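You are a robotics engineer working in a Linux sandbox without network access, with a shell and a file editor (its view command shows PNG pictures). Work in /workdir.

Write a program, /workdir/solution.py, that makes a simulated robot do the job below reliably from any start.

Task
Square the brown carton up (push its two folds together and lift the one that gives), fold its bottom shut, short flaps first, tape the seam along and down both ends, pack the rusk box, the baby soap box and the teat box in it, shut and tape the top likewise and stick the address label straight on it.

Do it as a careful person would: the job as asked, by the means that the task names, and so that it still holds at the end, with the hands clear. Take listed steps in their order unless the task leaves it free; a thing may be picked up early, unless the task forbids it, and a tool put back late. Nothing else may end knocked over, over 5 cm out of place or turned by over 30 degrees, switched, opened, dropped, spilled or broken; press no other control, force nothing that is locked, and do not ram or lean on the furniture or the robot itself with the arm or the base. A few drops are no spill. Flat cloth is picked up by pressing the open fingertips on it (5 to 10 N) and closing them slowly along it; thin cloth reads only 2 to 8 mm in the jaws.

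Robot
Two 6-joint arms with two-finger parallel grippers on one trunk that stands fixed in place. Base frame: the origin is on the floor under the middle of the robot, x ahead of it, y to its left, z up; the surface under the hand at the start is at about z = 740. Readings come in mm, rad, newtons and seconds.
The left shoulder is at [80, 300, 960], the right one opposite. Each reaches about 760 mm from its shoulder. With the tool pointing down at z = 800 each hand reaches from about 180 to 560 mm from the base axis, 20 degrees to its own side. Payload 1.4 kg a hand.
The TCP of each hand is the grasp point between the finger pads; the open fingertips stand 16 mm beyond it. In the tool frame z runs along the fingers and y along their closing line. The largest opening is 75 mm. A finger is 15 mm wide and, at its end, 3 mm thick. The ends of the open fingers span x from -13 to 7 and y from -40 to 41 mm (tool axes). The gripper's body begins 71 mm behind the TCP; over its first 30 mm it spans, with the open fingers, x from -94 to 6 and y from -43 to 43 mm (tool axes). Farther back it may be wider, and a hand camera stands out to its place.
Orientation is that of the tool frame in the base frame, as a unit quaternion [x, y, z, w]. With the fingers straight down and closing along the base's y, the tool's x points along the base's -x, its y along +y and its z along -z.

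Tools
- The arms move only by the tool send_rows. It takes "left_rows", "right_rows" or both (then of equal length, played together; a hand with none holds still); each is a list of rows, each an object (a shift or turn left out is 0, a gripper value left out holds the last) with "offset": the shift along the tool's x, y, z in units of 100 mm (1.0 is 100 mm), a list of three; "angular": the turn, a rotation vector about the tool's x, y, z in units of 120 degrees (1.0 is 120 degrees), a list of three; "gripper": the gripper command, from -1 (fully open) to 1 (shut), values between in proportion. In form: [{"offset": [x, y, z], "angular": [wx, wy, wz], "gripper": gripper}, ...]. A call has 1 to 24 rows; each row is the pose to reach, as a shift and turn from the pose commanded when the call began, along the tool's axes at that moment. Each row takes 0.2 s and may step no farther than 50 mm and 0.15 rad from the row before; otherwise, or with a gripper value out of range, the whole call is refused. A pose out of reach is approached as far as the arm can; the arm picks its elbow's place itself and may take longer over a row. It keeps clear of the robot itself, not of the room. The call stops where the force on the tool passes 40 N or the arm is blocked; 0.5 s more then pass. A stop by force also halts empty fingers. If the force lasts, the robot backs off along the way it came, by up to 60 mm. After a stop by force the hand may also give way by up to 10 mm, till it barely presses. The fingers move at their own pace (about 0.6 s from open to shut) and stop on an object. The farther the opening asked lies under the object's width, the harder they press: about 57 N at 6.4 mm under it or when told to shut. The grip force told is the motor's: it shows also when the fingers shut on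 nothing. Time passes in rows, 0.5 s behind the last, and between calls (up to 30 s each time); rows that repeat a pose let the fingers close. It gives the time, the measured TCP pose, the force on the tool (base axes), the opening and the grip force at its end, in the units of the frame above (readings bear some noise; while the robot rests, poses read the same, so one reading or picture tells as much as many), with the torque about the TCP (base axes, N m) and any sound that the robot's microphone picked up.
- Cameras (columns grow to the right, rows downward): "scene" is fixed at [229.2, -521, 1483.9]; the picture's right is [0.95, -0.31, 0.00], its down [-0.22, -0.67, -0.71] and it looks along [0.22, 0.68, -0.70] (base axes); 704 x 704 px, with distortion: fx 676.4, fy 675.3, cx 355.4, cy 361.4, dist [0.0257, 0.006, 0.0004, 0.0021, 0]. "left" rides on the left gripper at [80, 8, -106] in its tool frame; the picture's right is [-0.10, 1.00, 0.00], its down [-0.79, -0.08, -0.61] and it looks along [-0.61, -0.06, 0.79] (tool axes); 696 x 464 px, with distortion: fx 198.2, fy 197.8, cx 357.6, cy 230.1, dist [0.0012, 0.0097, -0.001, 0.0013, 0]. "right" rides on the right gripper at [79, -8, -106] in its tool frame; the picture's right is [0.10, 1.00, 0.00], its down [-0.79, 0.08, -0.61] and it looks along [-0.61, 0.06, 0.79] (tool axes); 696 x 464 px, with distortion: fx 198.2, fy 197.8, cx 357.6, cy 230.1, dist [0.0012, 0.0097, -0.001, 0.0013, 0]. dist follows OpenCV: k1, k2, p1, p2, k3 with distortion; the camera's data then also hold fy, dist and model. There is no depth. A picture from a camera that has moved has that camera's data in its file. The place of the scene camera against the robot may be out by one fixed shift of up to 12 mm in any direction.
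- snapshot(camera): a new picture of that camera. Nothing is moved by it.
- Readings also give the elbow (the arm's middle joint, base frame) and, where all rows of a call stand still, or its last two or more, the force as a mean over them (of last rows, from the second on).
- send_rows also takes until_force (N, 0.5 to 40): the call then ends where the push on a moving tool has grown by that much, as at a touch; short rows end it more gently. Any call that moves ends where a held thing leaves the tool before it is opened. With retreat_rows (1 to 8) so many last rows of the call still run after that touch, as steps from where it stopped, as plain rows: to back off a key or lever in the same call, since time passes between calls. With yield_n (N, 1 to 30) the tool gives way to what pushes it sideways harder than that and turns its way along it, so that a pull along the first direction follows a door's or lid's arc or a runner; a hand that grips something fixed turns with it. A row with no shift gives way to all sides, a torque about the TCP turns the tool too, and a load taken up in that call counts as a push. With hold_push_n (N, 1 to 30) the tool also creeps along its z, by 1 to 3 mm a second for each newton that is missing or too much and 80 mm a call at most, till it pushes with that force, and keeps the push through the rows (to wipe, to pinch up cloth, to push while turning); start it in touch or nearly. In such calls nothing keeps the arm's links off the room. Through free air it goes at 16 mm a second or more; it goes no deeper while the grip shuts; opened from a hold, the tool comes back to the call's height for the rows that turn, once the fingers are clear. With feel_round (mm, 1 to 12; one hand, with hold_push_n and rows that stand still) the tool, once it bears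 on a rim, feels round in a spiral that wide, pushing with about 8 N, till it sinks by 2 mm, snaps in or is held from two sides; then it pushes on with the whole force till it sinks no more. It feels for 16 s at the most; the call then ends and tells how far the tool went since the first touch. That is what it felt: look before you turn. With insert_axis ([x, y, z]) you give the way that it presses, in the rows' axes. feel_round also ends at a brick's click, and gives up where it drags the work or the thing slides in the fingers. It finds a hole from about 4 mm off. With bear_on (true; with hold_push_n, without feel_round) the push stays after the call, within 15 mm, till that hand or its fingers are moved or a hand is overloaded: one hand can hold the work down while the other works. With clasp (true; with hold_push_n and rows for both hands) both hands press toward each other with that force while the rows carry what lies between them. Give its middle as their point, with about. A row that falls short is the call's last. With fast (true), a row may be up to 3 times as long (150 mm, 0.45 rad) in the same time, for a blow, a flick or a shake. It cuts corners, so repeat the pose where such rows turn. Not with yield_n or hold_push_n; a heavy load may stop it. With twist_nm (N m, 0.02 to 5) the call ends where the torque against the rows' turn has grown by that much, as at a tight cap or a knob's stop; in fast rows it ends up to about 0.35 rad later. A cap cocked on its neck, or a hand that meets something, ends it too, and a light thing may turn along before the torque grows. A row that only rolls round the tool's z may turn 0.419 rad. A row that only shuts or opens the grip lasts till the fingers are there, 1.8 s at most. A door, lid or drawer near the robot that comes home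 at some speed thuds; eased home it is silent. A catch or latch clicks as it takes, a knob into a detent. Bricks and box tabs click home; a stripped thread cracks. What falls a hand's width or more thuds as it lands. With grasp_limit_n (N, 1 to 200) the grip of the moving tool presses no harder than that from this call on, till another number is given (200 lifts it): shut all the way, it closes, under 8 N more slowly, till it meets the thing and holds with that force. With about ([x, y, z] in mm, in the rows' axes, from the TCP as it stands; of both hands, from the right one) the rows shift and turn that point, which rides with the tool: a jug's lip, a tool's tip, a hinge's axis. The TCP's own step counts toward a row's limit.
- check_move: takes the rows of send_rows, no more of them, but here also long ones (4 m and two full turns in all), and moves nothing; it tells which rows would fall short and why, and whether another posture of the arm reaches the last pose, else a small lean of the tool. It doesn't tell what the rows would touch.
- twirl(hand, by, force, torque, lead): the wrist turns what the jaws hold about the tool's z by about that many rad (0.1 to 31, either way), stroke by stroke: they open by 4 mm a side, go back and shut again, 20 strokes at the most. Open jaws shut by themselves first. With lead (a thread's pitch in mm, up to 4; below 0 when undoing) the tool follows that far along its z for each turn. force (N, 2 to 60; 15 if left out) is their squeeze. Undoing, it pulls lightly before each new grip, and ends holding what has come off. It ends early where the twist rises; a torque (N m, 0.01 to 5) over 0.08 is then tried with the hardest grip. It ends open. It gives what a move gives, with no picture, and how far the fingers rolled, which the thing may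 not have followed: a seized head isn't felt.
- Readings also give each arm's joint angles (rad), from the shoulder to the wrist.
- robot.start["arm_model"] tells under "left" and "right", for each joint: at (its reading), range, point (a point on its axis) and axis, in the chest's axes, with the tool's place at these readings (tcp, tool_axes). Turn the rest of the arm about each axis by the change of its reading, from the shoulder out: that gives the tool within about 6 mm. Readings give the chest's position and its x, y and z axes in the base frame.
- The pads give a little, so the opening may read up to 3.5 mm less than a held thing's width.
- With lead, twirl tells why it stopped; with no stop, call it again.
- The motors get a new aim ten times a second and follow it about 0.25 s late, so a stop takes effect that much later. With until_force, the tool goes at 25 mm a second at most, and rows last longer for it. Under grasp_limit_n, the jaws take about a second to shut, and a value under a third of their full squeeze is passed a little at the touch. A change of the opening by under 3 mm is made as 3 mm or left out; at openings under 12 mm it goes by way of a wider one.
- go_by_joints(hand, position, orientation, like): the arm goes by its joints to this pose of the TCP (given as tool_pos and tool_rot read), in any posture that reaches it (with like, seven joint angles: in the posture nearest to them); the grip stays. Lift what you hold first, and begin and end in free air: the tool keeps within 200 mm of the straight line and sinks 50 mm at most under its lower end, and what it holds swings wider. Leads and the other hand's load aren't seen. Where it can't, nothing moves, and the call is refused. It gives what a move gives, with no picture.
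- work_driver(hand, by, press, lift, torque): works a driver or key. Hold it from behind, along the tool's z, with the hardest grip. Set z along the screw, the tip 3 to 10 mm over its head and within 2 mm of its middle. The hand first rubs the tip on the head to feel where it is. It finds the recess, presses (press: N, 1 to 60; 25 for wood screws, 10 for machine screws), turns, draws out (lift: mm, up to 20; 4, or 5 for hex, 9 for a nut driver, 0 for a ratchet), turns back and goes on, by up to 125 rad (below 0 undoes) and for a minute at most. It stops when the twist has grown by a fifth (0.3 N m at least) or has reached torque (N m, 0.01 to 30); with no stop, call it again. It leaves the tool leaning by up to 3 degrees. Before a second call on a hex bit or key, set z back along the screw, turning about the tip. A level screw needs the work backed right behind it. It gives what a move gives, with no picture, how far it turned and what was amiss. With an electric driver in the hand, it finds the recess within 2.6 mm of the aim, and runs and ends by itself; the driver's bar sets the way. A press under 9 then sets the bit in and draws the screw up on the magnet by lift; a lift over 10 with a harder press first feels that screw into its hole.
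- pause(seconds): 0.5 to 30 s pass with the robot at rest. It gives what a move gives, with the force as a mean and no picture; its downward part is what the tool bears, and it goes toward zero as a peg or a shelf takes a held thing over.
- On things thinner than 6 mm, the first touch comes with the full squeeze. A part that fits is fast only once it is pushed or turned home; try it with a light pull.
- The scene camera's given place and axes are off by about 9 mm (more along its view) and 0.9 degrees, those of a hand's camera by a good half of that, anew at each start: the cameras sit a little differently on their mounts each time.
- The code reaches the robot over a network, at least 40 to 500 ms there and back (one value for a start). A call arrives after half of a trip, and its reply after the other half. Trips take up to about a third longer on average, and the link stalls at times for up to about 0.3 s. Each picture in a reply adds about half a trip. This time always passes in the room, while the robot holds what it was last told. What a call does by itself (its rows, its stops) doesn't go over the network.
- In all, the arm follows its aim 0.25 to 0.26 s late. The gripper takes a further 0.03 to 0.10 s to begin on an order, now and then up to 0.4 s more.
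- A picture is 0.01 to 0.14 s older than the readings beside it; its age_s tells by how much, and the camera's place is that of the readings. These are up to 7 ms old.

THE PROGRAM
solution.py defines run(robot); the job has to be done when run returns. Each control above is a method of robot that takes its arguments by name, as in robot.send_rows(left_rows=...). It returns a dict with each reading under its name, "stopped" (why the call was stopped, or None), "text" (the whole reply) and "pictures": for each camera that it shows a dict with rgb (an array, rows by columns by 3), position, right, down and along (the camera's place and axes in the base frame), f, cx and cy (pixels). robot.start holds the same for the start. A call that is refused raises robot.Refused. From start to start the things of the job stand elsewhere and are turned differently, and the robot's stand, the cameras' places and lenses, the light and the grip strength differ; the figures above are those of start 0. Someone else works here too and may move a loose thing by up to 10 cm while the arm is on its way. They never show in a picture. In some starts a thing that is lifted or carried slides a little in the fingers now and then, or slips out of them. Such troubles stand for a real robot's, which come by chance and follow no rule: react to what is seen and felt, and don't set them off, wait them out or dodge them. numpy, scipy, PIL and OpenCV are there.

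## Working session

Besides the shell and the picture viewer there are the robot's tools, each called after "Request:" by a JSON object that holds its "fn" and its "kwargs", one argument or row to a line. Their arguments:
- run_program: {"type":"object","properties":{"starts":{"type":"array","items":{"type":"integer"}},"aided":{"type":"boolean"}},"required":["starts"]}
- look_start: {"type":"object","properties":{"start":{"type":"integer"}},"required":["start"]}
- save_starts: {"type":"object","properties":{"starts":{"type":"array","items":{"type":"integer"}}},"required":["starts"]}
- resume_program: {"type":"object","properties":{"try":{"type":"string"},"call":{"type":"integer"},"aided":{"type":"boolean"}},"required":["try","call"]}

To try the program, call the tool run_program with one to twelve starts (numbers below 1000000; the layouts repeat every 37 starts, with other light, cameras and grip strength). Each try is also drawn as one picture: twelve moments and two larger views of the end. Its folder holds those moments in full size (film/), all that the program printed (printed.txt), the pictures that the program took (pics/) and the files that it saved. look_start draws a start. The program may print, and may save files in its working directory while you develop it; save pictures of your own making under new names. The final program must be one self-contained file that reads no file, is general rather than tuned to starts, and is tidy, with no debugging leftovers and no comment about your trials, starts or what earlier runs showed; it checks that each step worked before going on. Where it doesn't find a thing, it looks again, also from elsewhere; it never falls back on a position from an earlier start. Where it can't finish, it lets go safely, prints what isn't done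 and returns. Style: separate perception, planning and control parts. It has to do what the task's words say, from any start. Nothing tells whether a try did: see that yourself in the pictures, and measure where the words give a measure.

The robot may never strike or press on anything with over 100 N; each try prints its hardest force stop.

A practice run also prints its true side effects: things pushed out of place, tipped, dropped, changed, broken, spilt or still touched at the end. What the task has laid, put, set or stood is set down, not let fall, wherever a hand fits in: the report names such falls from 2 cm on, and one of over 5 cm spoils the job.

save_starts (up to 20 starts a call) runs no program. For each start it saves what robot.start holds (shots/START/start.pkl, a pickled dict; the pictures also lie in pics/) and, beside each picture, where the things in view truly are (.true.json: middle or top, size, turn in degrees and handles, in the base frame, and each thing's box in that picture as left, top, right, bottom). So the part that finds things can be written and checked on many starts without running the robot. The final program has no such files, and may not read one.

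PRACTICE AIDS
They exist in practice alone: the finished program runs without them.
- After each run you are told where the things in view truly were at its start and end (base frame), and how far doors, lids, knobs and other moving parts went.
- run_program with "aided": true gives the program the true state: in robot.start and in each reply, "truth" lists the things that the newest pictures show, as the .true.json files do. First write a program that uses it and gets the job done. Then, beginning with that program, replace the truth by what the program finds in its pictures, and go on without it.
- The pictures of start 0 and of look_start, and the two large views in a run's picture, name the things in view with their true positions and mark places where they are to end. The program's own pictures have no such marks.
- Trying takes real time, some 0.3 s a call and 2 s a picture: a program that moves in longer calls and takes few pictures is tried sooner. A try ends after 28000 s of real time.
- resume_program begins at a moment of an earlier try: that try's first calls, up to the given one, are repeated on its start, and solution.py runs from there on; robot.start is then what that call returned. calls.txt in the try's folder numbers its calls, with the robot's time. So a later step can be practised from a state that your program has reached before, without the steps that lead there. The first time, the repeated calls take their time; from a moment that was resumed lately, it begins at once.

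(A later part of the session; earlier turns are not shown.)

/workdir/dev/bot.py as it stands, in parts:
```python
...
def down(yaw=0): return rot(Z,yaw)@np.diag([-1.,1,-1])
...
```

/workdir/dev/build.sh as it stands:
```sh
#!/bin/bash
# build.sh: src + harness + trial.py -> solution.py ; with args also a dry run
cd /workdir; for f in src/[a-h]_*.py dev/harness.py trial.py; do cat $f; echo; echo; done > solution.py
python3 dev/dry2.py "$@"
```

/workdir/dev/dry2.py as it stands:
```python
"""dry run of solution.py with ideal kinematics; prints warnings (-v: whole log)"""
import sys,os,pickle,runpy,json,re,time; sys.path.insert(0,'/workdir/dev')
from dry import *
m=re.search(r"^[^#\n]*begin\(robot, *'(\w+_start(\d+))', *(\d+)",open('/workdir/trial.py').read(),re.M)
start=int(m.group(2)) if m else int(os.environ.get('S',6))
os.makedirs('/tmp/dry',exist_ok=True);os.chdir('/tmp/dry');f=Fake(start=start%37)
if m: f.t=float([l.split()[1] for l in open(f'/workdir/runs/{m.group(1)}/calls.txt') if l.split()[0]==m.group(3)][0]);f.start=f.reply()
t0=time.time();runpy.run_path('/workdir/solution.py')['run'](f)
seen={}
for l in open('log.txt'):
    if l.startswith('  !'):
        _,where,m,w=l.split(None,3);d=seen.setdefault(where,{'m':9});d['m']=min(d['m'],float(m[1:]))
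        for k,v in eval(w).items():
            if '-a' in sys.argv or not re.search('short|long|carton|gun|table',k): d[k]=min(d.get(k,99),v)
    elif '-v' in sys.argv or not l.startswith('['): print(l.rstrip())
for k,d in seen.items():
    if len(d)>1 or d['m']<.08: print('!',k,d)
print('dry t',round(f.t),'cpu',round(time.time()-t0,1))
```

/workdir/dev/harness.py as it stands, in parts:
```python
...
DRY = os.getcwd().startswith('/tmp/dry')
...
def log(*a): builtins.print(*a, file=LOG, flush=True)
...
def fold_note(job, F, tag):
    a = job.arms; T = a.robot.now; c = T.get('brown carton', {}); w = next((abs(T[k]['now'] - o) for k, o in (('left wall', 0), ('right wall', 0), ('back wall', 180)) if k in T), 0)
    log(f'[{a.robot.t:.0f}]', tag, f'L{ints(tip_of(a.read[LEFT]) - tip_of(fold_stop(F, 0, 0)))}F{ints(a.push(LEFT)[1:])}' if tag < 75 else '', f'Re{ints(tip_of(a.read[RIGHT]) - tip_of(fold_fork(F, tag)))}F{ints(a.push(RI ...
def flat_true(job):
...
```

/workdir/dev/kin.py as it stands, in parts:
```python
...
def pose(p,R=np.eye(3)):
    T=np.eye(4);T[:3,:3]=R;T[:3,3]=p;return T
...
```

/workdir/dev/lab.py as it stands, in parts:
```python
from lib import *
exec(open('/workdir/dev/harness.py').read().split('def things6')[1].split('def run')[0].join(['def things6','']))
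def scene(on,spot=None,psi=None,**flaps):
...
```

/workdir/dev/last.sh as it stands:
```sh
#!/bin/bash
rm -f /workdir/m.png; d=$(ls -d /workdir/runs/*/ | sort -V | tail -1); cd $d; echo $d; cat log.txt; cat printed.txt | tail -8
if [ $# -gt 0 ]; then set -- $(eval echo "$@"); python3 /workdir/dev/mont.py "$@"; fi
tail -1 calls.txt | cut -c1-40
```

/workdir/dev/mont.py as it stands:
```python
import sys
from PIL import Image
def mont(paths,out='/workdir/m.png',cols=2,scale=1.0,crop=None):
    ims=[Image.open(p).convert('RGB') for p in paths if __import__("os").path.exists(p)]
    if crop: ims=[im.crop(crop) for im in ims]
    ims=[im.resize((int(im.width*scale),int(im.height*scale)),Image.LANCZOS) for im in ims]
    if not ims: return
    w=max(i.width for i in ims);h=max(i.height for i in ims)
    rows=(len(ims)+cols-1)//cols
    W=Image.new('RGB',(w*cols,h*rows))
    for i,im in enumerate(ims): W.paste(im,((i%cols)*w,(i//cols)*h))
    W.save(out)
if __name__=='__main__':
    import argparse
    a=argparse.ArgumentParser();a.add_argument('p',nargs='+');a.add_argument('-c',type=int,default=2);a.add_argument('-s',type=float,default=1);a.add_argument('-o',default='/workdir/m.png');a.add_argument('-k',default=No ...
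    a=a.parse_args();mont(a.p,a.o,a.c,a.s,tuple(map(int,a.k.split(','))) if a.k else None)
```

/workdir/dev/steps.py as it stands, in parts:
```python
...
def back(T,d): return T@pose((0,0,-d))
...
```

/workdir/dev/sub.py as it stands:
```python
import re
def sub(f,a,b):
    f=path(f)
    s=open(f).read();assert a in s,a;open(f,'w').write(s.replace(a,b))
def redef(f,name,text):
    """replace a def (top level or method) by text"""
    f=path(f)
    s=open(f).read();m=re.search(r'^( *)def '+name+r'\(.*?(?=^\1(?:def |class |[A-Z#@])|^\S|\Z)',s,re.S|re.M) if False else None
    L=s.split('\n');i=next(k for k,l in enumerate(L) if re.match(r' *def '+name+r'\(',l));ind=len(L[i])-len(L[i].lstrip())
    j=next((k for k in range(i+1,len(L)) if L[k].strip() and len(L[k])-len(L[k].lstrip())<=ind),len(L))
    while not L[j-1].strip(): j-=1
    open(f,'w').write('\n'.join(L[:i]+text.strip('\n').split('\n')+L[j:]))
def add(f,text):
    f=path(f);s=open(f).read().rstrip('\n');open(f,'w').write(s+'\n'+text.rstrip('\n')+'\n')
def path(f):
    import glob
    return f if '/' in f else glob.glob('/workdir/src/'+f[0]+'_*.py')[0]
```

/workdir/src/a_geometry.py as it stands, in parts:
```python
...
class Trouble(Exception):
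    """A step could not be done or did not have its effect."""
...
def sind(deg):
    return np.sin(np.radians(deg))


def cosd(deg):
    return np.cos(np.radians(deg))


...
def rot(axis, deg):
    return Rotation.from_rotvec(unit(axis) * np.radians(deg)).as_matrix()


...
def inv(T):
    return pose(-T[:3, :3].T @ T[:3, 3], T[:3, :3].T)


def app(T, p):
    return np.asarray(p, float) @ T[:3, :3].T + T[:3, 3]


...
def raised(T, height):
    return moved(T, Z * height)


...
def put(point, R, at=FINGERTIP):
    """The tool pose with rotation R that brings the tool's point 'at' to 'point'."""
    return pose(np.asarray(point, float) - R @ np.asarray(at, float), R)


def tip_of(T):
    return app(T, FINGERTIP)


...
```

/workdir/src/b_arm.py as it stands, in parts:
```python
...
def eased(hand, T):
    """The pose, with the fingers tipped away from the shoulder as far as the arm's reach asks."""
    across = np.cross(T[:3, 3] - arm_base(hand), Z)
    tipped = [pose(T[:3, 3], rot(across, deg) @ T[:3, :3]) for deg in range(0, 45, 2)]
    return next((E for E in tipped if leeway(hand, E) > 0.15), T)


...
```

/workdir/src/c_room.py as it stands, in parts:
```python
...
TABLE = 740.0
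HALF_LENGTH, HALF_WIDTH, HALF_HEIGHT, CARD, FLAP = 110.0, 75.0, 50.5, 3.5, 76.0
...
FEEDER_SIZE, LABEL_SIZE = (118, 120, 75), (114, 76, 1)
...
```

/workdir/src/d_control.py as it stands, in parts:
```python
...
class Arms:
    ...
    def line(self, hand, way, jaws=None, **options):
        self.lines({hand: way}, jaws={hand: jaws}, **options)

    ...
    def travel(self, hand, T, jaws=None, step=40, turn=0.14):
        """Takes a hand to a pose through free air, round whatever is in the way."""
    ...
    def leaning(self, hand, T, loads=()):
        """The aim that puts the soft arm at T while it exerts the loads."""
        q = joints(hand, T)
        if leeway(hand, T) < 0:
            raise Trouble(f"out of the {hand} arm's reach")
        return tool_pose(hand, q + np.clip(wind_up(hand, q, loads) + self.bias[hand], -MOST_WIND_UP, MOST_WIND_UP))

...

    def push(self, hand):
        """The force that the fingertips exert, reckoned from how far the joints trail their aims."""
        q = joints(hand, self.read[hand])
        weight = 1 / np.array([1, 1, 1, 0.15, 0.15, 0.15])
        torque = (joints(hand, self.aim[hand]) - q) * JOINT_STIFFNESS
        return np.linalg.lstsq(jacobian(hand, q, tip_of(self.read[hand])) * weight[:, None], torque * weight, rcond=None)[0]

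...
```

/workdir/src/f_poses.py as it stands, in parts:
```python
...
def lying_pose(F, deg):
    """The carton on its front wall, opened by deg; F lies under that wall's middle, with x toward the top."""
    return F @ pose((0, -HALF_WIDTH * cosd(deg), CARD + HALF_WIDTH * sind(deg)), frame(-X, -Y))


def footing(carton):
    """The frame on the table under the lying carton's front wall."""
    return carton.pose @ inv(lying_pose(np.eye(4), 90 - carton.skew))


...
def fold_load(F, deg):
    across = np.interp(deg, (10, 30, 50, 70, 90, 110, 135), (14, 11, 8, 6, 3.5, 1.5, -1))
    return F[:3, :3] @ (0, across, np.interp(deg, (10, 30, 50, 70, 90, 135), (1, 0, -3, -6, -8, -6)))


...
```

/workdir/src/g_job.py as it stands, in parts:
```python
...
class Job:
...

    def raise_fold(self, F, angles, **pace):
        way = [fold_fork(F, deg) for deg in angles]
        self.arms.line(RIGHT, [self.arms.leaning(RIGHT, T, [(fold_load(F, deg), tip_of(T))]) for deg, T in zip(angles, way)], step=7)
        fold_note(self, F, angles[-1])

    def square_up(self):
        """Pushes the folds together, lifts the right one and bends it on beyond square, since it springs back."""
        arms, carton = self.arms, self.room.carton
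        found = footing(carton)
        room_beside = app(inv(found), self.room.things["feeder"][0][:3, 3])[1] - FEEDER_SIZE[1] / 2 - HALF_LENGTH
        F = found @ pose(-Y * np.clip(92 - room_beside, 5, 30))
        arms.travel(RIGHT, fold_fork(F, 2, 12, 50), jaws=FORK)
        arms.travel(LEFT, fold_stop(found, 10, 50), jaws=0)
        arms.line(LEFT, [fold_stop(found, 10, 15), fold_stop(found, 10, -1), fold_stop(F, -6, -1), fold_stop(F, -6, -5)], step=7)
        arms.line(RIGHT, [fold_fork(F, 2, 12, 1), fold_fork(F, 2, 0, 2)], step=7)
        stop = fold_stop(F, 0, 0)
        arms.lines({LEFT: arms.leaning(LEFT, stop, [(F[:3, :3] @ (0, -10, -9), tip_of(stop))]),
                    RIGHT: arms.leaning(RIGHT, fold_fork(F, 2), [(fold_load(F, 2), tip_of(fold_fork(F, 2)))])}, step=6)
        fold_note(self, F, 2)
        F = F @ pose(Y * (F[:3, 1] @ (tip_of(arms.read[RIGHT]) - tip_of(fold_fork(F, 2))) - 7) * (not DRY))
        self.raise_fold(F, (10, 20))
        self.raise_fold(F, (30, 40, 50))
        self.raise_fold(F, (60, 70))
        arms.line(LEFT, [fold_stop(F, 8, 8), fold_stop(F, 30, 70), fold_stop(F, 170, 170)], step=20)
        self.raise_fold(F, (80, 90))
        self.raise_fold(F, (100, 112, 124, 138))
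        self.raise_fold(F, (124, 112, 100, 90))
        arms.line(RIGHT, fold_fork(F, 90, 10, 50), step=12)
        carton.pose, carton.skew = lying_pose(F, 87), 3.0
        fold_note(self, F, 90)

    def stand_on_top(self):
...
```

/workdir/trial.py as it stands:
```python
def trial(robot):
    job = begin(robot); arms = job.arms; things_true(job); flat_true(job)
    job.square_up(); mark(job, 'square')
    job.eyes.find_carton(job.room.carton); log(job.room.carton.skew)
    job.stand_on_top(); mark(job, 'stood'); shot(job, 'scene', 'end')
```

Request:
{"fn": "run_program", "kwargs": {
  "starts": [11],
  "aided": true
}}

```text
start 11: the program ran to its end; ended at 50 s after 19 calls; force stops 0; side effects: carton front bottom is still touched; picture: runs/073_start11/film.png
truly, at the start (base frame, mm): brown carton middle [486.0, -45.0, 742.0], turned -90.0 degrees; rusk box middle [396.0, 170.0, 760.0], turned -90.0 degrees; brown carton inside top [441.0, -45.0, 818.0], turned -90.0 degrees; baby soap box middle [491.0, 170.0, 756.0], turned -90.0 degrees; teat box middle [442.0, 297.0, 760.0], turned -95.0 degrees; address label middle [620.0, 190.0, 815.0], turned -90.0 degrees; brown carton left bottom flap middle [401.0, -10.0, 748.0], turned to 0.0 degrees (shut 90.0, open 0.0); brown carton front bottom flap middle [397.0, -45.0, 742.0], turned to 0.0 degrees (shut 90.0, open 0.0); brown carton back bottom flap middle [397.0, -195.0, 751.0], turned to 0.0 degrees (shut 90.0, open 0.0); brown carton left wall middle [486.0, -10.0, 748.0], turned to 2.0 degrees (shut 90.0, open 0.0); brown carton right bottom flap middle [401.0, -230.0, 744.0], turned to -0.0 degrees (shut 90.0, open 0.0); brown carton back wall middle [486.0, -195.0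, 751.0], turned to 178.0 degrees (shut 90.0, open 0.0); brown carton right wall middle [486.0, -230.0, 744.0], turned to 2.0 degrees (shut 90.0, open 0.0); brown carton left top flap middle [571.0, -10.0, 748.0], turned to 0.0 degrees (shut 90.0, open 0.0); brown carton front top flap middle [575.0, -45.0, 742.0], turned to 0.0 degrees (shut 90.0, open 0.0); label feeder middle [646.0, 190.0, 777.0], turned -90.0 degrees
truly, at the end (base frame, mm): brown carton middle [468.0, 141.0, 781.0], turned -85.0 degrees; rusk box middle [396.0, 171.0, 760.0], turned -90.0 degrees; baby soap box middle [491.0, 170.0, 756.0], turned -90.0 degrees; teat box middle [442.0, 297.0, 760.0], turned -95.0 degrees; address label middle [633.0, 303.0, 815.0], turned -138.0 degrees; brown carton left wall middle [466.0, 174.0, 792.0], turned to 2.0 degrees (shut 90.0, open 0.0); brown carton right wall middle [483.0, -43.0, 759.0], turned to 2.0 degrees (shut 90.0, open 0.0); brown carton back wall middle [481.0, -9.0, 770.0], turned to 178.0 degrees (shut 90.0, open 0.0); brown carton right top flap middle [568.0, -35.0, 752.0], turned to 1.3 degrees (shut 90.0, open 0.0); brown carton left top flap middle [551.0, 182.0, 784.0], turned to -0.1 degrees (shut 90.0, open 0.0); brown carton left bottom flap middle [382.0, 167.0, 800.0], turned to -0.2 degrees (shut 90.0, open 0.0); brown carton front top flap middle [557.0, 149.0, 772.0], turned to 0.3 degrees (shut 90.0, open 0.0); brown carton front bottom flap middle [380.0, 132.0, 790.0], turned to 0.5 degrees (shut 90.0, open 0.0); brown carton back top flap middle [569.0, -1.0, 762.0], turned to -1.0 degrees (shut 90.0, open 0.0); brown carton right bottom flap middle [399.0, -50.0, 767.0], turned to -0.1 degrees (shut 90.0, open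 0.0); brown carton back bottom flap middle [393.0, -17.0, 779.0], turned to 0.1 degrees (shut 90.0, open 0.0)
truly, parts that move: brown carton left bottom flap turns from 90 (shut) to 0 (open) degrees: 0 at the start, -0.2 to 0 on the way, -0.2 at the end; brown carton front bottom flap turns from 90 (shut) to 0 (open) degrees: 0 at the start, 0 to 0.5 on the way, 0.5 at the end; brown carton back bottom flap turns from 90 (shut) to 0 (open) degrees: 0 at the start, 0 to 0.1 on the way, 0.1 at the end; brown carton left wall turns from 90 (shut) to 0 (open) degrees: 2 at the start, 2 to 2 on the way, 2 at the end; brown carton right bottom flap turns from 90 (shut) to 0 (open) degrees: -0 at the start, -0.1 to -0 on the way, -0.1 at the end; brown carton back wall turns from 90 (shut) to 0 (open) degrees: 178 at the start, 178 to 178 on the way, 178 at the end; brown carton right wall turns from 90 (shut) to 0 (open) degrees: 2 at the start, 2 to 2 on the way, 2 at the end; brown carton left top flap turns from 90 (shut) to 0 (open) degrees: 0 at the start, -0.3 to 0.1 on the way, -0.1 at the end
```

```bash
cd /workdir; dev/last.sh | cut -c1-200
```

```text
/workdir/runs/073_start11/
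[14] 2 L[-2,19,0]F[-17,-15] Re[-5,27,10]F[4,1] w2 t0 [0,25,2] -90.0
[16] 20 L[-2,-2,0]F[-17,-15] Re[-2,5,0]F[10,2] w2 t6 [1,6,13] -89.0
[19] 50 L[-2,-2,0]F[-17,-15] Re[2,-24,-9]F[15,0] w2 t15 [3,8,30] -89.0
[21] 70 L[-2,-2,0]F[-17,-15] Re[2,-57,-15]F[24,-3] w2 t19 [2,10,37] -89.0
[28] 90  Re[-30,-42,-10]F[15,-3] w2 t15 [-8,83,80] -95.0
[32] 138  Re[-16,-37,-14]F[9,-1] w2 t9 [-23,208,60] -88.0
[37] 90  Re[4,2,-7]F[0,1] w2 t10 [-20,202,43] -87.0
[38] 90  Re[0,-11,51]F[1,-2] w2 t10 [-20,202,43] -87.0
== square: call 13 t 38
88.0
left 10.190908432006836 [ 4.9 -7.8 -3.9]
right 3.48345947265625 [ 7.3  6.3 -2.8]
[49] clasp -16 lw=2 [466,150,783] y-87 t10
     left wall[-109,17,0] right wall[109,-17,0] back wall[75,-6,-1] brown carton[-75,6,1]
[50] clasp -28 lw=2 [468,141,781] y-85 t9
     left wall[-100,15,0] right wall[119,-18,-6] back wall[85,-7,-6] brown carton[-66,4,0]
Traceback (most recent call last):
  File "solution.py", line 1110, in run
  File "solution.py", line 1136, in trial
  File "solution.py", line 705, in stand_on_top
  File "solution.py", line 924, in tumble
<run_path>.Trouble: the carton is not between the hands

19 49.7 s send_rows
```

```bash
cd /workdir; python3 - <<'E'
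import sys,re; sys.path.insert(0,'/workdir/dev')
from sub import *
redef('f','fold_stop','''
def fold_stop(F, off, height, lean=28):
    """The left fingertips on the table, beside the fold that stays down."""
    return F @ put((-32, HALF_LENGTH + 6 + off, height), rot(X, -lean) @ down(), (0, 3, 16))
''')
redef('f','fold_fork','''
def fold_lift(F, deg, off=0, height=0):
    """The right fingertips' edge in the crease of the fold that gives."""
    point = (-32, -off - HALF_LENGTH - 2 * HALF_WIDTH * cosd(deg), CARD + 2 * HALF_WIDTH * sind(deg) + height)
    return F @ put(point, rot(X, 25) @ down(), (0, 3, 16))
''')
sub('d','''    def push(self, hand):''','''    def settle(self, hand, T):
        """Moves to T in free air and makes up for the height that the joints' friction leaves it off."""
        self.line(hand, T, step=5)
        for _ in range(3):
            miss = T[2, 3] - self.read[hand][2, 3]
            if abs(miss) > 0.7:
                self.line(hand, raised(self.aim[hand], miss))

    def feel_down(self, hand, T):
        """Presses lightly on what is thought to lie under the tool at T; tells how much higher it is."""
        for depth in (5, 10, 15):
            self.line(hand, raised(T, -depth), step=5)
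            found = tip_of(self.read[hand])[2] - tip_of(T)[2]
            if found + depth > 3.5:
                break
        return found

    def push(self, hand):''')
redef('g','raise_fold','''
    def raise_fold(self, F, angles, effort=1.0):
        """Leads the right fold along its arc; tells how far the fingertips lag behind, in the axes of F."""
        arms, way = self.arms, [fold_lift(F, deg) for deg in angles]
        arms.line(RIGHT, [arms.leaning(RIGHT, T, [(effort * fold_load(F, deg), tip_of(T))]) for deg, T in zip(angles, way)], step=7)
        fold_note(self, F, angles[-1])
        return (tip_of(way[-1]) - tip_of(arms.read[RIGHT])) @ F[:3, :3] * (not DRY)

    def open_folds(self, F):
        """Pushes the folds together and lifts the right one till the layers part; tells where the carton proved to be."""
        arms = self.arms
        F = raised(F, arms.feel_down(RIGHT, fold_lift(F, 0, 14, -1)) * (not DRY) + 1)
        log('table', F[2, 3])
        for height, effort in ((0, 1.0), (-2, 1.2), (2, 1.2), (-4, 1.3), (0, 1.4)):
            G = raised(F, height)
            arms.settle(RIGHT, fold_lift(G, 2, 10))
            lag = self.raise_fold(G, (2,), effort)
            if lag[1] > -26:
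                G = G @ pose(-Y * (lag[1] + 7))
                self.raise_fold(G, (2, 10, 20), effort)
                if self.raise_fold(G, (28, 36), effort)[1] < 3:
                    return G
                self.raise_fold(G, (28, 20, 10, 2))
            arms.line(RIGHT, fold_lift(G, 2, 14), step=8)
        raise Trouble("the carton does not open")
''')
redef('g','square_up','''
    def square_up(self):
        """Opens the flat carton and bends it on beyond square, since it springs back."""
        arms, carton = self.arms, self.room.carton
        F = footing(carton)
        shift = min(92 + HALF_LENGTH + FEEDER_SIZE[1] / 2 - app(inv(F), self.room.things["feeder"][0][:3, 3])[1], 27)
        arms.travel(RIGHT, fold_lift(F, 0, 14 + shift, 60), jaws=0)
        arms.travel(LEFT, eased(LEFT, fold_stop(F, 10, 50, 0)), jaws=0)
        F = raised(F, arms.feel_down(LEFT, fold_stop(F, 10, 0, 0)) * (not DRY))
        log('table', F[2, 3])
        arms.line(LEFT, [fold_stop(F, 10, 2, 0), fold_stop(F, -max(shift, 8), 2, 0)], step=6)
        F = F @ pose(Y * (F[:3, 1] @ (tip_of(arms.read[LEFT]) - tip_of(fold_stop(F, 0, 0, 0)))))
        fold_note(self, F, 0)
        stop = fold_stop(F, 3, 0)
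        arms.line(LEFT, [fold_stop(F, 5, 8, 0), fold_stop(F, 4, 10), raised(stop, -2)], step=6)
        arms.line(LEFT, arms.leaning(LEFT, stop, [(F[:3, :3] @ (0, -8, -11), tip_of(stop))]), step=6)
        F = self.open_folds(raised(F, TABLE - F[2, 3]))
        self.raise_fold(F, (45, 55, 70))
        arms.line(LEFT, [raised(stop, 8), fold_stop(F, 30, 70), eased(LEFT, fold_stop(F, 170, 170))], step=20)
        self.raise_fold(F, (80, 90))
        self.raise_fold(F, (100, 112, 124, 138))
        self.raise_fold(F, (124, 112, 100, 90), 0.3)
        arms.line(RIGHT, fold_lift(F, 90, 25, 50), step=12)
        carton.pose, carton.skew = lying_pose(F, 87), 3.0
        fold_note(self, F, 90)
''')
sub('/workdir/dev/harness.py','fold_fork','fold_lift')
E
for s in 0 11; do S=$s dev/build.sh; done
```

```text
table 740.0
table 741.0
== square: call 21 t 52
3.0
left 21.82977294921875 [ 4.9 -8.1 -3.3]
right 21.12108366591377 [ 5.5  8.1 -2. ]
== stood: call 33 t 75
dry t 75 cpu 1.5
table 740.0
table 741.0
== square: call 21 t 53
3.0
left 21.82977294921875 [ 4.9 -8.1 -3.3]
right 21.12108366591377 [ 5.5  8.1 -2. ]
== stood: call 33 t 75
dry t 75 cpu 1.5
```

Request:
{"fn": "run_program", "kwargs": {
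  "starts": [11],
  "aided": true
}}

```text
start 11: the program ran to its end; ended at 65 s after 29 calls; force stops 0; side effects: none; picture: runs/074_start11/film.png
truly, at the start (base frame, mm): brown carton middle [486.0, -45.0, 742.0], turned -90.0 degrees; rusk box middle [396.0, 170.0, 760.0], turned -90.0 degrees; brown carton inside top [441.0, -45.0, 818.0], turned -90.0 degrees; baby soap box middle [491.0, 170.0, 756.0], turned -90.0 degrees; teat box middle [442.0, 297.0, 760.0], turned -95.0 degrees; address label middle [620.0, 190.0, 815.0], turned -90.0 degrees; brown carton left bottom flap middle [401.0, -10.0, 748.0], turned to 0.0 degrees (shut 90.0, open 0.0); brown carton front bottom flap middle [397.0, -45.0, 742.0], turned to 0.0 degrees (shut 90.0, open 0.0); brown carton back bottom flap middle [397.0, -195.0, 751.0], turned to 0.0 degrees (shut 90.0, open 0.0); brown carton left wall middle [486.0, -10.0, 748.0], turned to 2.0 degrees (shut 90.0, open 0.0); brown carton right bottom flap middle [401.0, -230.0, 744.0], turned to -0.0 degrees (shut 90.0, open 0.0); brown carton back wall middle [486.0, -195.0, 751.0], turned to 178.0 degrees (shut 90.0, open 0.0); brown carton right wall middle [486.0, -230.0, 744.0], turned to 2.0 degrees (shut 90.0, open 0.0); brown carton left top flap middle [571.0, -10.0, 748.0], turned to 0.0 degrees (shut 90.0, open 0.0); brown carton front top flap middle [575.0, -45.0, 742.0], turned to 0.0 degrees (shut 90.0, open 0.0); label feeder middle [646.0, 190.0, 777.0], turned -90.0 degrees
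truly, at the end (base frame, mm): brown carton middle [486.0, 6.0, 762.0], turned -92.0 degrees; rusk box middle [396.0, 170.0, 760.0], turned -90.0 degrees; brown carton inside top [441.0, -7.0, 838.0], turned -92.0 degrees; baby soap box middle [491.0, 170.0, 756.0], turned -90.0 degrees; teat box middle [442.0, 297.0, 760.0], turned -95.0 degrees; address label middle [620.0, 190.0, 815.0], turned -90.0 degrees; brown carton left wall middle [487.0, 40.0, 796.0], turned to 17.8 degrees (shut 90.0, open 0.0); brown carton right wall middle [481.0, -177.0, 751.0], turned to 17.8 degrees (shut 90.0, open 0.0); brown carton back wall middle [482.0, -143.0, 784.0], turned to 162.2 degrees (shut 90.0, open 0.0); brown carton right top flap middle [566.0, -179.0, 751.0], turned to 0.8 degrees (shut 90.0, open 0.0); brown carton left top flap middle [572.0, 37.0, 796.0], turned to -0.1 degrees (shut 90.0, open 0.0); brown carton back top flap middle [570.0, -146.0, 784.0], turned to 0.1 degrees (shut 90.0, open 0.0); brown carton front top flap middle [575.0, 3.0, 763.0], turned to 1.0 degrees (shut 90.0, open 0.0); brown carton left bottom flap middle [402.0, 42.0, 796.0], turned to 0.1 degrees (shut 90.0, open 0.0); brown carton right bottom flap middle [396.0, -174.0, 751.0], turned to 0.4 degrees (shut 90.0, open 0.0); brown carton back bottom flap middle [393.0, -141.0, 784.0], turned to 0.0 degrees (shut 90.0, open 0.0)
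truly, parts that move: brown carton left bottom flap turns from 90 (shut) to 0 (open) degrees: 0 at the start, 0 to 0.1 on the way, 0.1 at the end; brown carton front bottom flap turns from 90 (shut) to 0 (open) degrees: 0 at the start, 0 to 0.3 on the way, 0.3 at the end; brown carton back bottom flap turns from 90 (shut) to 0 (open) degrees: 0 at the start, 0 to 0 on the way, 0 at the end; brown carton left wall turns from 90 (shut) to 0 (open) degrees: 2 at the start, 2 to 67.6 on the way, 17.8 at the end; brown carton right bottom flap turns from 90 (shut) to 0 (open) degrees: -0 at the start, -0 to 0.4 on the way, 0.4 at the end; brown carton back wall turns from 90 (shut) to 0 (open) degrees: 178 at the start, 112.4 to 178 on the way, 162.2 at the end; brown carton right wall turns from 90 (shut) to 0 (open) degrees: 2 at the start, 2 to 67.6 on the way, 17.8 at the end; brown carton left top flap turns from 90 (shut) to 0 (open) degrees: 0 at the start, -0.1 to 0 on the way, -0.1 at the end
```

```bash
cd /workdir; dev/last.sh | cut -c1-200
```

```text
/workdir/runs/074_start11/
table 740.000127999488
[11] 0 L[-1,0,2]F[-1,-2] Re[-1,-17,60]F[0,0] w2 t0 [2,1,2] -88.0
table 739.9068502578453
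[23] 2 L[-1,2,-1]F[-7,-9] Re[-7,36,16]F[0,1] w2 t0 [3,5,2] -89.0
[30] 2 L[-1,2,1]F[-7,-9] Re[-4,11,4]F[13,1] w2 t0 [3,6,4] -89.0
[32] 20 L[-1,-3,1]F[-7,-9] Re[-3,6,1]F[13,2] w19 t0 [4,2,4] -89.0
[34] 36 L[-1,-3,1]F[-7,-9] Re[-3,5,1]F[10,-1] w35 t0 [4,2,4] -89.0
[37] 70 L[-1,-3,1]F[-7,-9] Re[-3,-1,0]F[7,-7] w68 t0 [4,1,4] -89.0
[43] 90  Re[2,2,-7]F[-1,0] w18 t11 [0,72,24] -92.0
[48] 138  Re[0,-9,-7]F[1,-2] w18 t11 [0,72,24] -92.0
[52] 90  Re[1,-1,-4]F[0,3] w18 t11 [0,72,24] -92.0
[54] 90  Re[0,-26,47]F[-1,4] w18 t11 [0,72,24] -92.0
== square: call 23 t 54
72.2
left -0.5177535223218221 [ 5.1 -7.3 -4.6]
right -0.01654052734375 [ 7.8  5.6 -2.8]
[64] clasp -17 lw=18 [486,6,762] y-92 t11
     left wall[-109,22,1] right wall[109,-22,-1] back wall[75,10,-1] brown carton[-75,-12,1]
[65] clasp -30 lw=18 [486,6,762] y-92 t11
     left wall[-109,22,1] right wall[109,-22,-1] back wall[75,10,-1] brown carton[-75,-12,1]
Traceback (most recent call last):
  File "solution.py", line 1146, in run
  File "solution.py", line 1172, in trial
  File "solution.py", line 741, in stand_on_top
  File "solution.py", line 960, in tumble
<run_path>.Trouble: the carton is not between the hands

29 65.2 s send_rows
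```

```bash
cd /workdir; ls; ls src dev; wc -l src/* dev/*.py; cat trial.py
```

```text
dev
m1.png
m2.png
pics
runs
shots
solution.py
src
start0
trial.py
dev:
__pycache__
bot.py
build.sh
dry.py
dry2.py
harness.py
kin.py
lab.py
last.sh
lib.py
mont.py
steps.py
sub.py
vis.py
world.py

src:
a_geometry.py
b_arm.py
c_room.py
d_control.py
f_poses.py
g_job.py
  116 src/a_geometry.py
  108 src/b_arm.py
  122 src/c_room.py
  136 src/d_control.py
  185 src/f_poses.py
  350 src/g_job.py
  184 dev/bot.py
   41 dev/dry.py
   18 dev/dry2.py
  136 dev/harness.py
   72 dev/kin.py
   20 dev/lab.py
    8 dev/lib.py
   16 dev/mont.py
   75 dev/steps.py
   17 dev/sub.py
   29 dev/vis.py
   49 dev/world.py
 1682 total
def trial(robot):
    job = begin(robot); arms = job.arms; things_true(job); flat_true(job)
    job.square_up(); mark(job, 'square')
    job.eyes.find_carton(job.room.carton); log(job.room.carton.skew)
    job.stand_on_top(); mark(job, 'stood'); shot(job, 'scene', 'end')
```

```bash
cd /workdir; cat src/a_*.py src/b_*.py src/c_*.py
```

```text
"""Sets up, packs, tapes and labels a carton with two arms.

The parts, in order: geometry, arm model, room model and path planning,
control, perception, the steps of the job.  Lengths are in mm, forces in N
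and angles in degrees, but joint angles in rad.  Poses are 4 x 4 matrices.
"""
import cv2
import numpy as np
from scipy.spatial.distance import cdist
from scipy.spatial.transform import Rotation


class Trouble(Exception):
    """A step could not be done or did not have its effect."""


# ---------------------------------------------------------------- geometry

X, Y, Z = np.eye(3)
FINGERTIP = np.array([0.0, 0.0, 16.0])


def unit(v):
    v = np.asarray(v, float)
    return v / np.linalg.norm(v, axis=-1, keepdims=True)


def sind(deg):
    return np.sin(np.radians(deg))


def cosd(deg):
    return np.cos(np.radians(deg))


def wrap(deg, period=360):
    return (deg + period / 2) % period - period / 2


def heading(v):
    return np.degrees(np.arctan2(v[1], v[0]))


def toward(deg):
    return np.array([cosd(deg), sind(deg), 0.0])


def rot(axis, deg):
    return Rotation.from_rotvec(unit(axis) * np.radians(deg)).as_matrix()


def rotvec(R):
    return Rotation.from_matrix(R).as_rotvec()


def frame(z, x):
    """The rotation with this z axis and its x axis as near to x as can be."""
    z = unit(z)
    x = unit(np.asarray(x, float) - np.dot(x, z) * z)
    return np.column_stack([x, np.cross(z, x), z])


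def pose(p, R=np.eye(3)):
    T = np.eye(4)
    T[:3, :3], T[:3, 3] = R, p
    return T


def inv(T):
    return pose(-T[:3, :3].T @ T[:3, 3], T[:3, :3].T)


def app(T, p):
    return np.asarray(p, float) @ T[:3, :3].T + T[:3, 3]


def moved(T, shift):
    return pose(shift) @ T


def raised(T, height):
    return moved(T, Z * height)


def backed(T, length):
    return T @ pose(-Z * length)


def between(A, B, f):
    turn = Rotation.from_rotvec(rotvec(A[:3, :3].T @ B[:3, :3]) * f).as_matrix()
    return pose(A[:3, 3] + f * (B[:3, 3] - A[:3, 3]), A[:3, :3] @ turn)


def gap(A, B):
    """How far two poses lie apart, in mm and rad."""
    return np.linalg.norm(A[:3, 3] - B[:3, 3]), np.linalg.norm(rotvec(A[:3, :3].T @ B[:3, :3]))


def put(point, R, at=FINGERTIP):
    """The tool pose with rotation R that brings the tool's point 'at' to 'point'."""
    return pose(np.asarray(point, float) - R @ np.asarray(at, float), R)


def tip_of(T):
    return app(T, FINGERTIP)


def down(yaw=0.0):
    """Fingers straight down, the hand camera on the side opposite to yaw."""
    return frame(-Z, -toward(yaw))


def aimed(tilt, yaw, roll=0.0):
    """Fingers tilted from straight down toward yaw, then rolled about themselves."""
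    z = -Z * cosd(tilt) + toward(yaw) * sind(tilt)
    return rot(z, roll) @ frame(z, -toward(yaw) * cosd(tilt) - Z * sind(tilt))
# --------------------------------------------------------------- arm model

HANDS = LEFT, RIGHT = "left", "right"
SIDE = {LEFT: 1, RIGHT: -1}
OTHER = {LEFT: RIGHT, RIGHT: LEFT}
UPPER_ARM, FOREARM, WRIST, HAND, HAND_OFFSET, SHOULDER_OFFSET = 264.0, 252.2, 74.0, 166.3, 44.0, 20.0
ELBOW_BEND = 0.2404
JOINT_LOW = np.array([-2.583, -1.536, ELBOW_BEND, -1.536, 0.035, -2.059])
JOINT_HIGH = np.array([3.019, 2.059, 3.054, 1.536, 3.107, 2.059])
JOINT_STIFFNESS = np.array([300, 300, 300, 14, 14.5, 12.0])     # N m per rad


def arm_base(hand):
    return np.array([60.0, 300.0 * SIDE[hand], 960.0])


def joints(hand, T):
    """Joint angles for a tool pose; beyond the reach the elbow reads under its limit."""
    side, x, z = SIDE[hand], T[:3, 0], T[:3, 2]
    wrist = T[:3, 3] - HAND * z - HAND_OFFSET * x - arm_base(hand)
    azimuth = np.arctan2(wrist[1], wrist[0])
    out = np.array([np.cos(azimuth), np.sin(azimuth), 0.0])
    across = np.array([-out[1], out[0], 0.0])
    pitch = (np.arctan2(z @ out, z[2]) + 1.07) % (2 * np.pi) - 1.07
    link = np.sin(pitch) * out + np.cos(pitch) * Z
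    span = wrist - WRIST * link - SHOULDER_OFFSET * out
    length = np.linalg.norm(span)
    elbow = np.arccos(np.clip((length ** 2 - UPPER_ARM ** 2 - FOREARM ** 2) / (2 * UPPER_ARM * FOREARM), -1, 1))
    shoulder = np.arctan2(span @ out, span[2]) - np.arctan2(FOREARM * np.sin(elbow), UPPER_ARM + FOREARM * np.cos(elbow))
    elbow += ELBOW_BEND - max(0.0, length - UPPER_ARM - FOREARM) / 100
    x0 = np.cross(across, link)
    roll = np.arctan2(x @ np.cross(z, x0), x @ x0)
    return np.array([-side * azimuth, shoulder, elbow, pitch - shoulder - elbow,
                     np.pi / 2 + side * np.arcsin(np.clip(z @ across, -1, 1)), -side * roll])


def chain(hand, q):
    """Tool poses, joint axes and points on these axes for rows of joint angles."""
    q, side = np.asarray(q, float)[..., None], SIDE[hand]
    azimuth, yaw, roll = -side * q[..., 0, :], side * (q[..., 4, :] - np.pi / 2), -side * q[..., 5, :]
    out = np.cos(azimuth) * X + np.sin(azimuth) * Y
    across = np.cos(azimuth) * Y - np.sin(azimuth) * X
    upper, fore, link = (np.sin(a) * out + np.cos(a) * Z for a in (
        q[..., 1, :], q[..., 1, :] + q[..., 2, :] - ELBOW_BEND, q[..., 1:4, :].sum(-2)))
    base = arm_base(hand) + 0 * out
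    shoulder = base + SHOULDER_OFFSET * out
    elbow = shoulder + UPPER_ARM * upper
    wrist = elbow + FOREARM * fore
    hub = wrist + WRIST * link
    z = np.cos(yaw) * link + np.sin(yaw) * across
    x0 = np.cross(across, link)
    x = np.cos(roll) * x0 + np.sin(roll) * np.cross(z, x0)
    T = np.zeros(out.shape[:-1] + (4, 4))
    T[..., :3, :] = np.stack([x, np.cross(z, x), z, hub + HAND * z + HAND_OFFSET * x], -1)
    T[..., 3, 3] = 1
    axes = np.stack([0 * out - side * Z, across, across, across, -side * x0, -side * z], -2)
    return T, axes, np.stack([base, shoulder, elbow, wrist, hub, hub], -2)


def tool_pose(hand, q):
    return chain(hand, q)[0]


def leeway(hand, T):
    """The least room (rad) that a joint has left in this pose; below 0 it is out of reach."""
    q = joints(hand, T)
    return min((q - JOINT_LOW).min(), (JOINT_HIGH - q).min())


def eased(hand, T):
    """The pose, with the fingers tipped away from the shoulder as far as the arm's reach asks."""
    across = np.cross(T[:3, 3] - arm_base(hand), Z)
    tipped = [pose(T[:3, 3], rot(across, deg) @ T[:3, :3]) for deg in range(0, 45, 2)]
    return next((E for E in tipped if leeway(hand, E) > 0.15), T)


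def jacobian(hand, q, point):
    """Metres that a point of the tool moves for each rad of each joint (6 x 3)."""
    _, axes, points = chain(hand, q)
    return np.cross(axes, np.asarray(point, float) - points) / 1000


def wind_up(hand, q, loads):
    """How far the joints' aims must lie beyond q for the tool to exert loads [(force, point)]."""
    return sum((jacobian(hand, q, p) @ np.asarray(f, float) for f, p in loads), np.zeros(6)) / JOINT_STIFFNESS


def hand_balls(opening):
    """The hand as rows of x, y, z and radius in the tool frame."""
    balls = []
    for z, thick, x0 in ((15, 1.5, -8), (5, 3.5, -13), (-10, 6.5, -20), (-25, 12, -33), (-40, 18, -52), (-55, 24, -78)):
        for x in np.linspace(x0, 7, 2 if z > -20 else 4):
            balls += [(x, side * (opening / 2 + y), z, 0) for side in (-1, 1) for y in (0, thick)]
    balls += [(x, y, z, 0) for z in (-71, -101) for x in np.linspace(-94, 6, 5) for y in np.linspace(-50, 50, 5)]
    balls += [(-44, 0, z, 35) for z in (-120, -145, -170)] + [(x, 0, x / 6 - 125, 6) for x in (10, 35, 60)]
    return np.array(balls + [(-95, 0, -166, 33), (84, 0, -112, 20)], float)


def arm_balls(hand, q, tool_balls):
    """Centres (rows of q x balls x 3) and radii of the balls that cover a hand and its arm."""
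    T, _, points = chain(hand, np.atleast_2d(q))
    centres = [tool_balls[:, :3] @ T[:, :3, :3].transpose(0, 2, 1) + T[:, None, :3, 3]]
    radii = [tool_balls[:, 3]]
    for joint, radius, parts in ((1, 45, np.linspace(0.4, 1, 5)), (2, 40, np.linspace(0, 1, 8)), (3, 40, np.linspace(0, 1, 3))):
        a, b = points[:, None, joint], points[:, None, joint + 1]
        centres.append(a + (b - a) * parts[:, None])
        radii.append(np.full(len(parts), radius))
    return np.concatenate(centres, 1), np.concatenate(radii)
# -------------------------------------------- room model and path planning

TABLE = 740.0
HALF_LENGTH, HALF_WIDTH, HALF_HEIGHT, CARD, FLAP = 110.0, 75.0, 50.5, 3.5, 76.0
SIDES = {"near short": -X, "far short": X, "near long": -Y, "far long": Y}
CARTON_PARTS = ("carton", *SIDES)
FEEDER_SIZE, LABEL_SIZE = (118, 120, 75), (114, 76, 1)


def block(T, size):
    return T, np.asarray(size, float) / 2


def flap_frame(C, side, deg, end=1):
    """A flap's frame: x along its hinge, y to its free edge, z out of its outer face."""
    n = SIDES[side]
    half, inset = (HALF_LENGTH, CARD) if n[0] else (HALF_WIDTH, 0)
    y, z = end * Z * cosd(deg) - n * sind(deg), n * cosd(deg) + end * Z * sind(deg)
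    return C @ pose(n * (half + CARD / 2) + Z * end * (HALF_HEIGHT - inset), frame(z, np.cross(y, z)))


class Carton:
    """The erected carton: x along its length, z out of the end that is being worked on."""

    def __init__(self, T, other_end_open):
        self.pose = T
        self.skew = 0.0         # how far the short walls are turned clockwise from square
        self.flaps = dict.fromkeys(SIDES, 0.0)
        self.other_end_open = other_end_open

    def squared_about(self, side):
        """The pose of a square carton that shares this wall."""
        wall, turn = SIDES[side] * (HALF_LENGTH, HALF_WIDTH, 0), rot(Z, -self.skew)
        return self.pose @ (pose(wall, turn) @ pose(-wall) if "short" in side else pose(turn @ wall - wall))

    def blocks(self):
        below = FLAP if self.other_end_open else CARD
        half = HALF_LENGTH + HALF_WIDTH * abs(sind(self.skew)) + CARD, HALF_WIDTH * cosd(self.skew) + CARD, HALF_HEIGHT
        parts = {"carton": block(self.pose @ pose(-Z * below / 2), 2 * np.array(half) + Z * below)}
        for side, deg in self.flaps.items():
            width = 2 * (HALF_WIDTH if SIDES[side][0] else HALF_LENGTH)
            parts[side] = block(flap_frame(self.squared_about(side), side, deg) @ pose(Y * FLAP / 2), (width, FLAP, CARD))
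        return parts


class Room:
    """What stands in the arms' way, as blocks (pose, half size) by name."""

    def __init__(self):
        self.things = {"table": block(pose((500, 0, TABLE - 50)), (2000, 2000, 100)),
                       "stand": block(pose((45, 0, 820)), (246, 866, 80)),
                       "mast": block(pose((-62, 0, 1200)), (80, 80, 700))}
        self.carton = None

    def blocks(self):
        return {**self.things, **(self.carton.blocks() if self.carton else {})}


class Clearance:
    """Distances of one arm, with what it holds, from each block and from the other arm."""

    def __init__(self, hand, tool_balls, blocks, other_arm):
        self.hand, self.tool_balls, self.other_arm = hand, tool_balls, other_arm
        self.names = [*blocks, "other arm"]
        frames = np.array([inv(T) for T, _ in blocks.values()], np.float32)
        self.axes = frames[:, :3, :3].reshape(-1, 3).T
        self.origins = frames[:, :3, 3].ravel()
        self.halves = np.array([half for _, half in blocks.values()], np.float32).ravel()

    def __call__(self, q):
        centres, radii = arm_balls(self.hand, q, self.tool_balls)
        flat = centres.reshape(-1, 3)
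        beyond = np.abs(flat.astype(np.float32) @ self.axes + self.origins) - self.halves
        a, b, c = beyond[:, 0::3], beyond[:, 1::3], beyond[:, 2::3]
        inside = np.minimum(np.maximum(np.maximum(a, b), c), 0)
        to_blocks = np.sqrt(np.maximum(a, 0) ** 2 + np.maximum(b, 0) ** 2 + np.maximum(c, 0) ** 2) + inside
        to_arm = (cdist(flat, self.other_arm[0][0]) - self.other_arm[1]).min(1) - 10
        return (np.c_[to_blocks, to_arm].reshape(len(centres), len(radii), -1) - radii[:, None]).min(1)


JOINT_WEIGHT = np.array([450, 450, 380, 240, 180, 110.0])       # mm of motion per rad


def plan_path(clearance, start, goal, keep=22.0, tries=500):
    """Joint waypoints from start to goal that keep 'keep' mm from everything, less near the ends."""
    ends = np.array([start, goal])
    at_ends = clearance(ends) - 1.5

    def length(a, b):
        return np.linalg.norm((a - b) * JOINT_WEIGHT, axis=-1)

    def free(a, b):
        line = np.linspace(a, b, int(length(a, b) / 18) + 2)
        need = np.minimum(keep, (at_ends[:, None] + 0.12 * length(line, ends[:, None])[..., None]).min(0))
        return all((clearance(line[i::4]) >= need[i::4]).all() for i in range(min(4, len(line))))

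    if free(start, goal):
        return [start, goal]
    random = np.random.default_rng(0)
    trees = [[[start]], [[goal]]]
    for i in range(tries):
        grown, met = trees[i % 2], trees[1 - i % 2]
        aim = start + (goal - start) * random.random() + random.normal(size=6) * (60 + i / 2) / JOINT_WEIGHT
        aim = np.clip(aim, JOINT_LOW + 0.12, JOINT_HIGH - 0.08)
        branch = min(grown, key=lambda path: length(path[-1], aim))
        step = branch[-1] + (aim - branch[-1]) * min(1, random.uniform(40, 200) / length(branch[-1], aim))
        if not free(branch[-1], step):
            continue
        grown.append(branch + [step])
        nearest = min(met, key=lambda path: length(path[-1], step))
        if free(step, nearest[-1]):
            path = grown[-1] + nearest[::-1]
            return shortened(path[::-1] if i % 2 else path, free)
    raise Trouble(f"no free way for the {clearance.hand} arm")


def shortened(path, free):
    kept, i = [path[0]], 0
    while i < len(path) - 1:
        i = next(j for j in range(len(path) - 1, i, -1) if j == i + 1 or free(path[i], path[j]))
        kept.append(path[i])
    return kept
```

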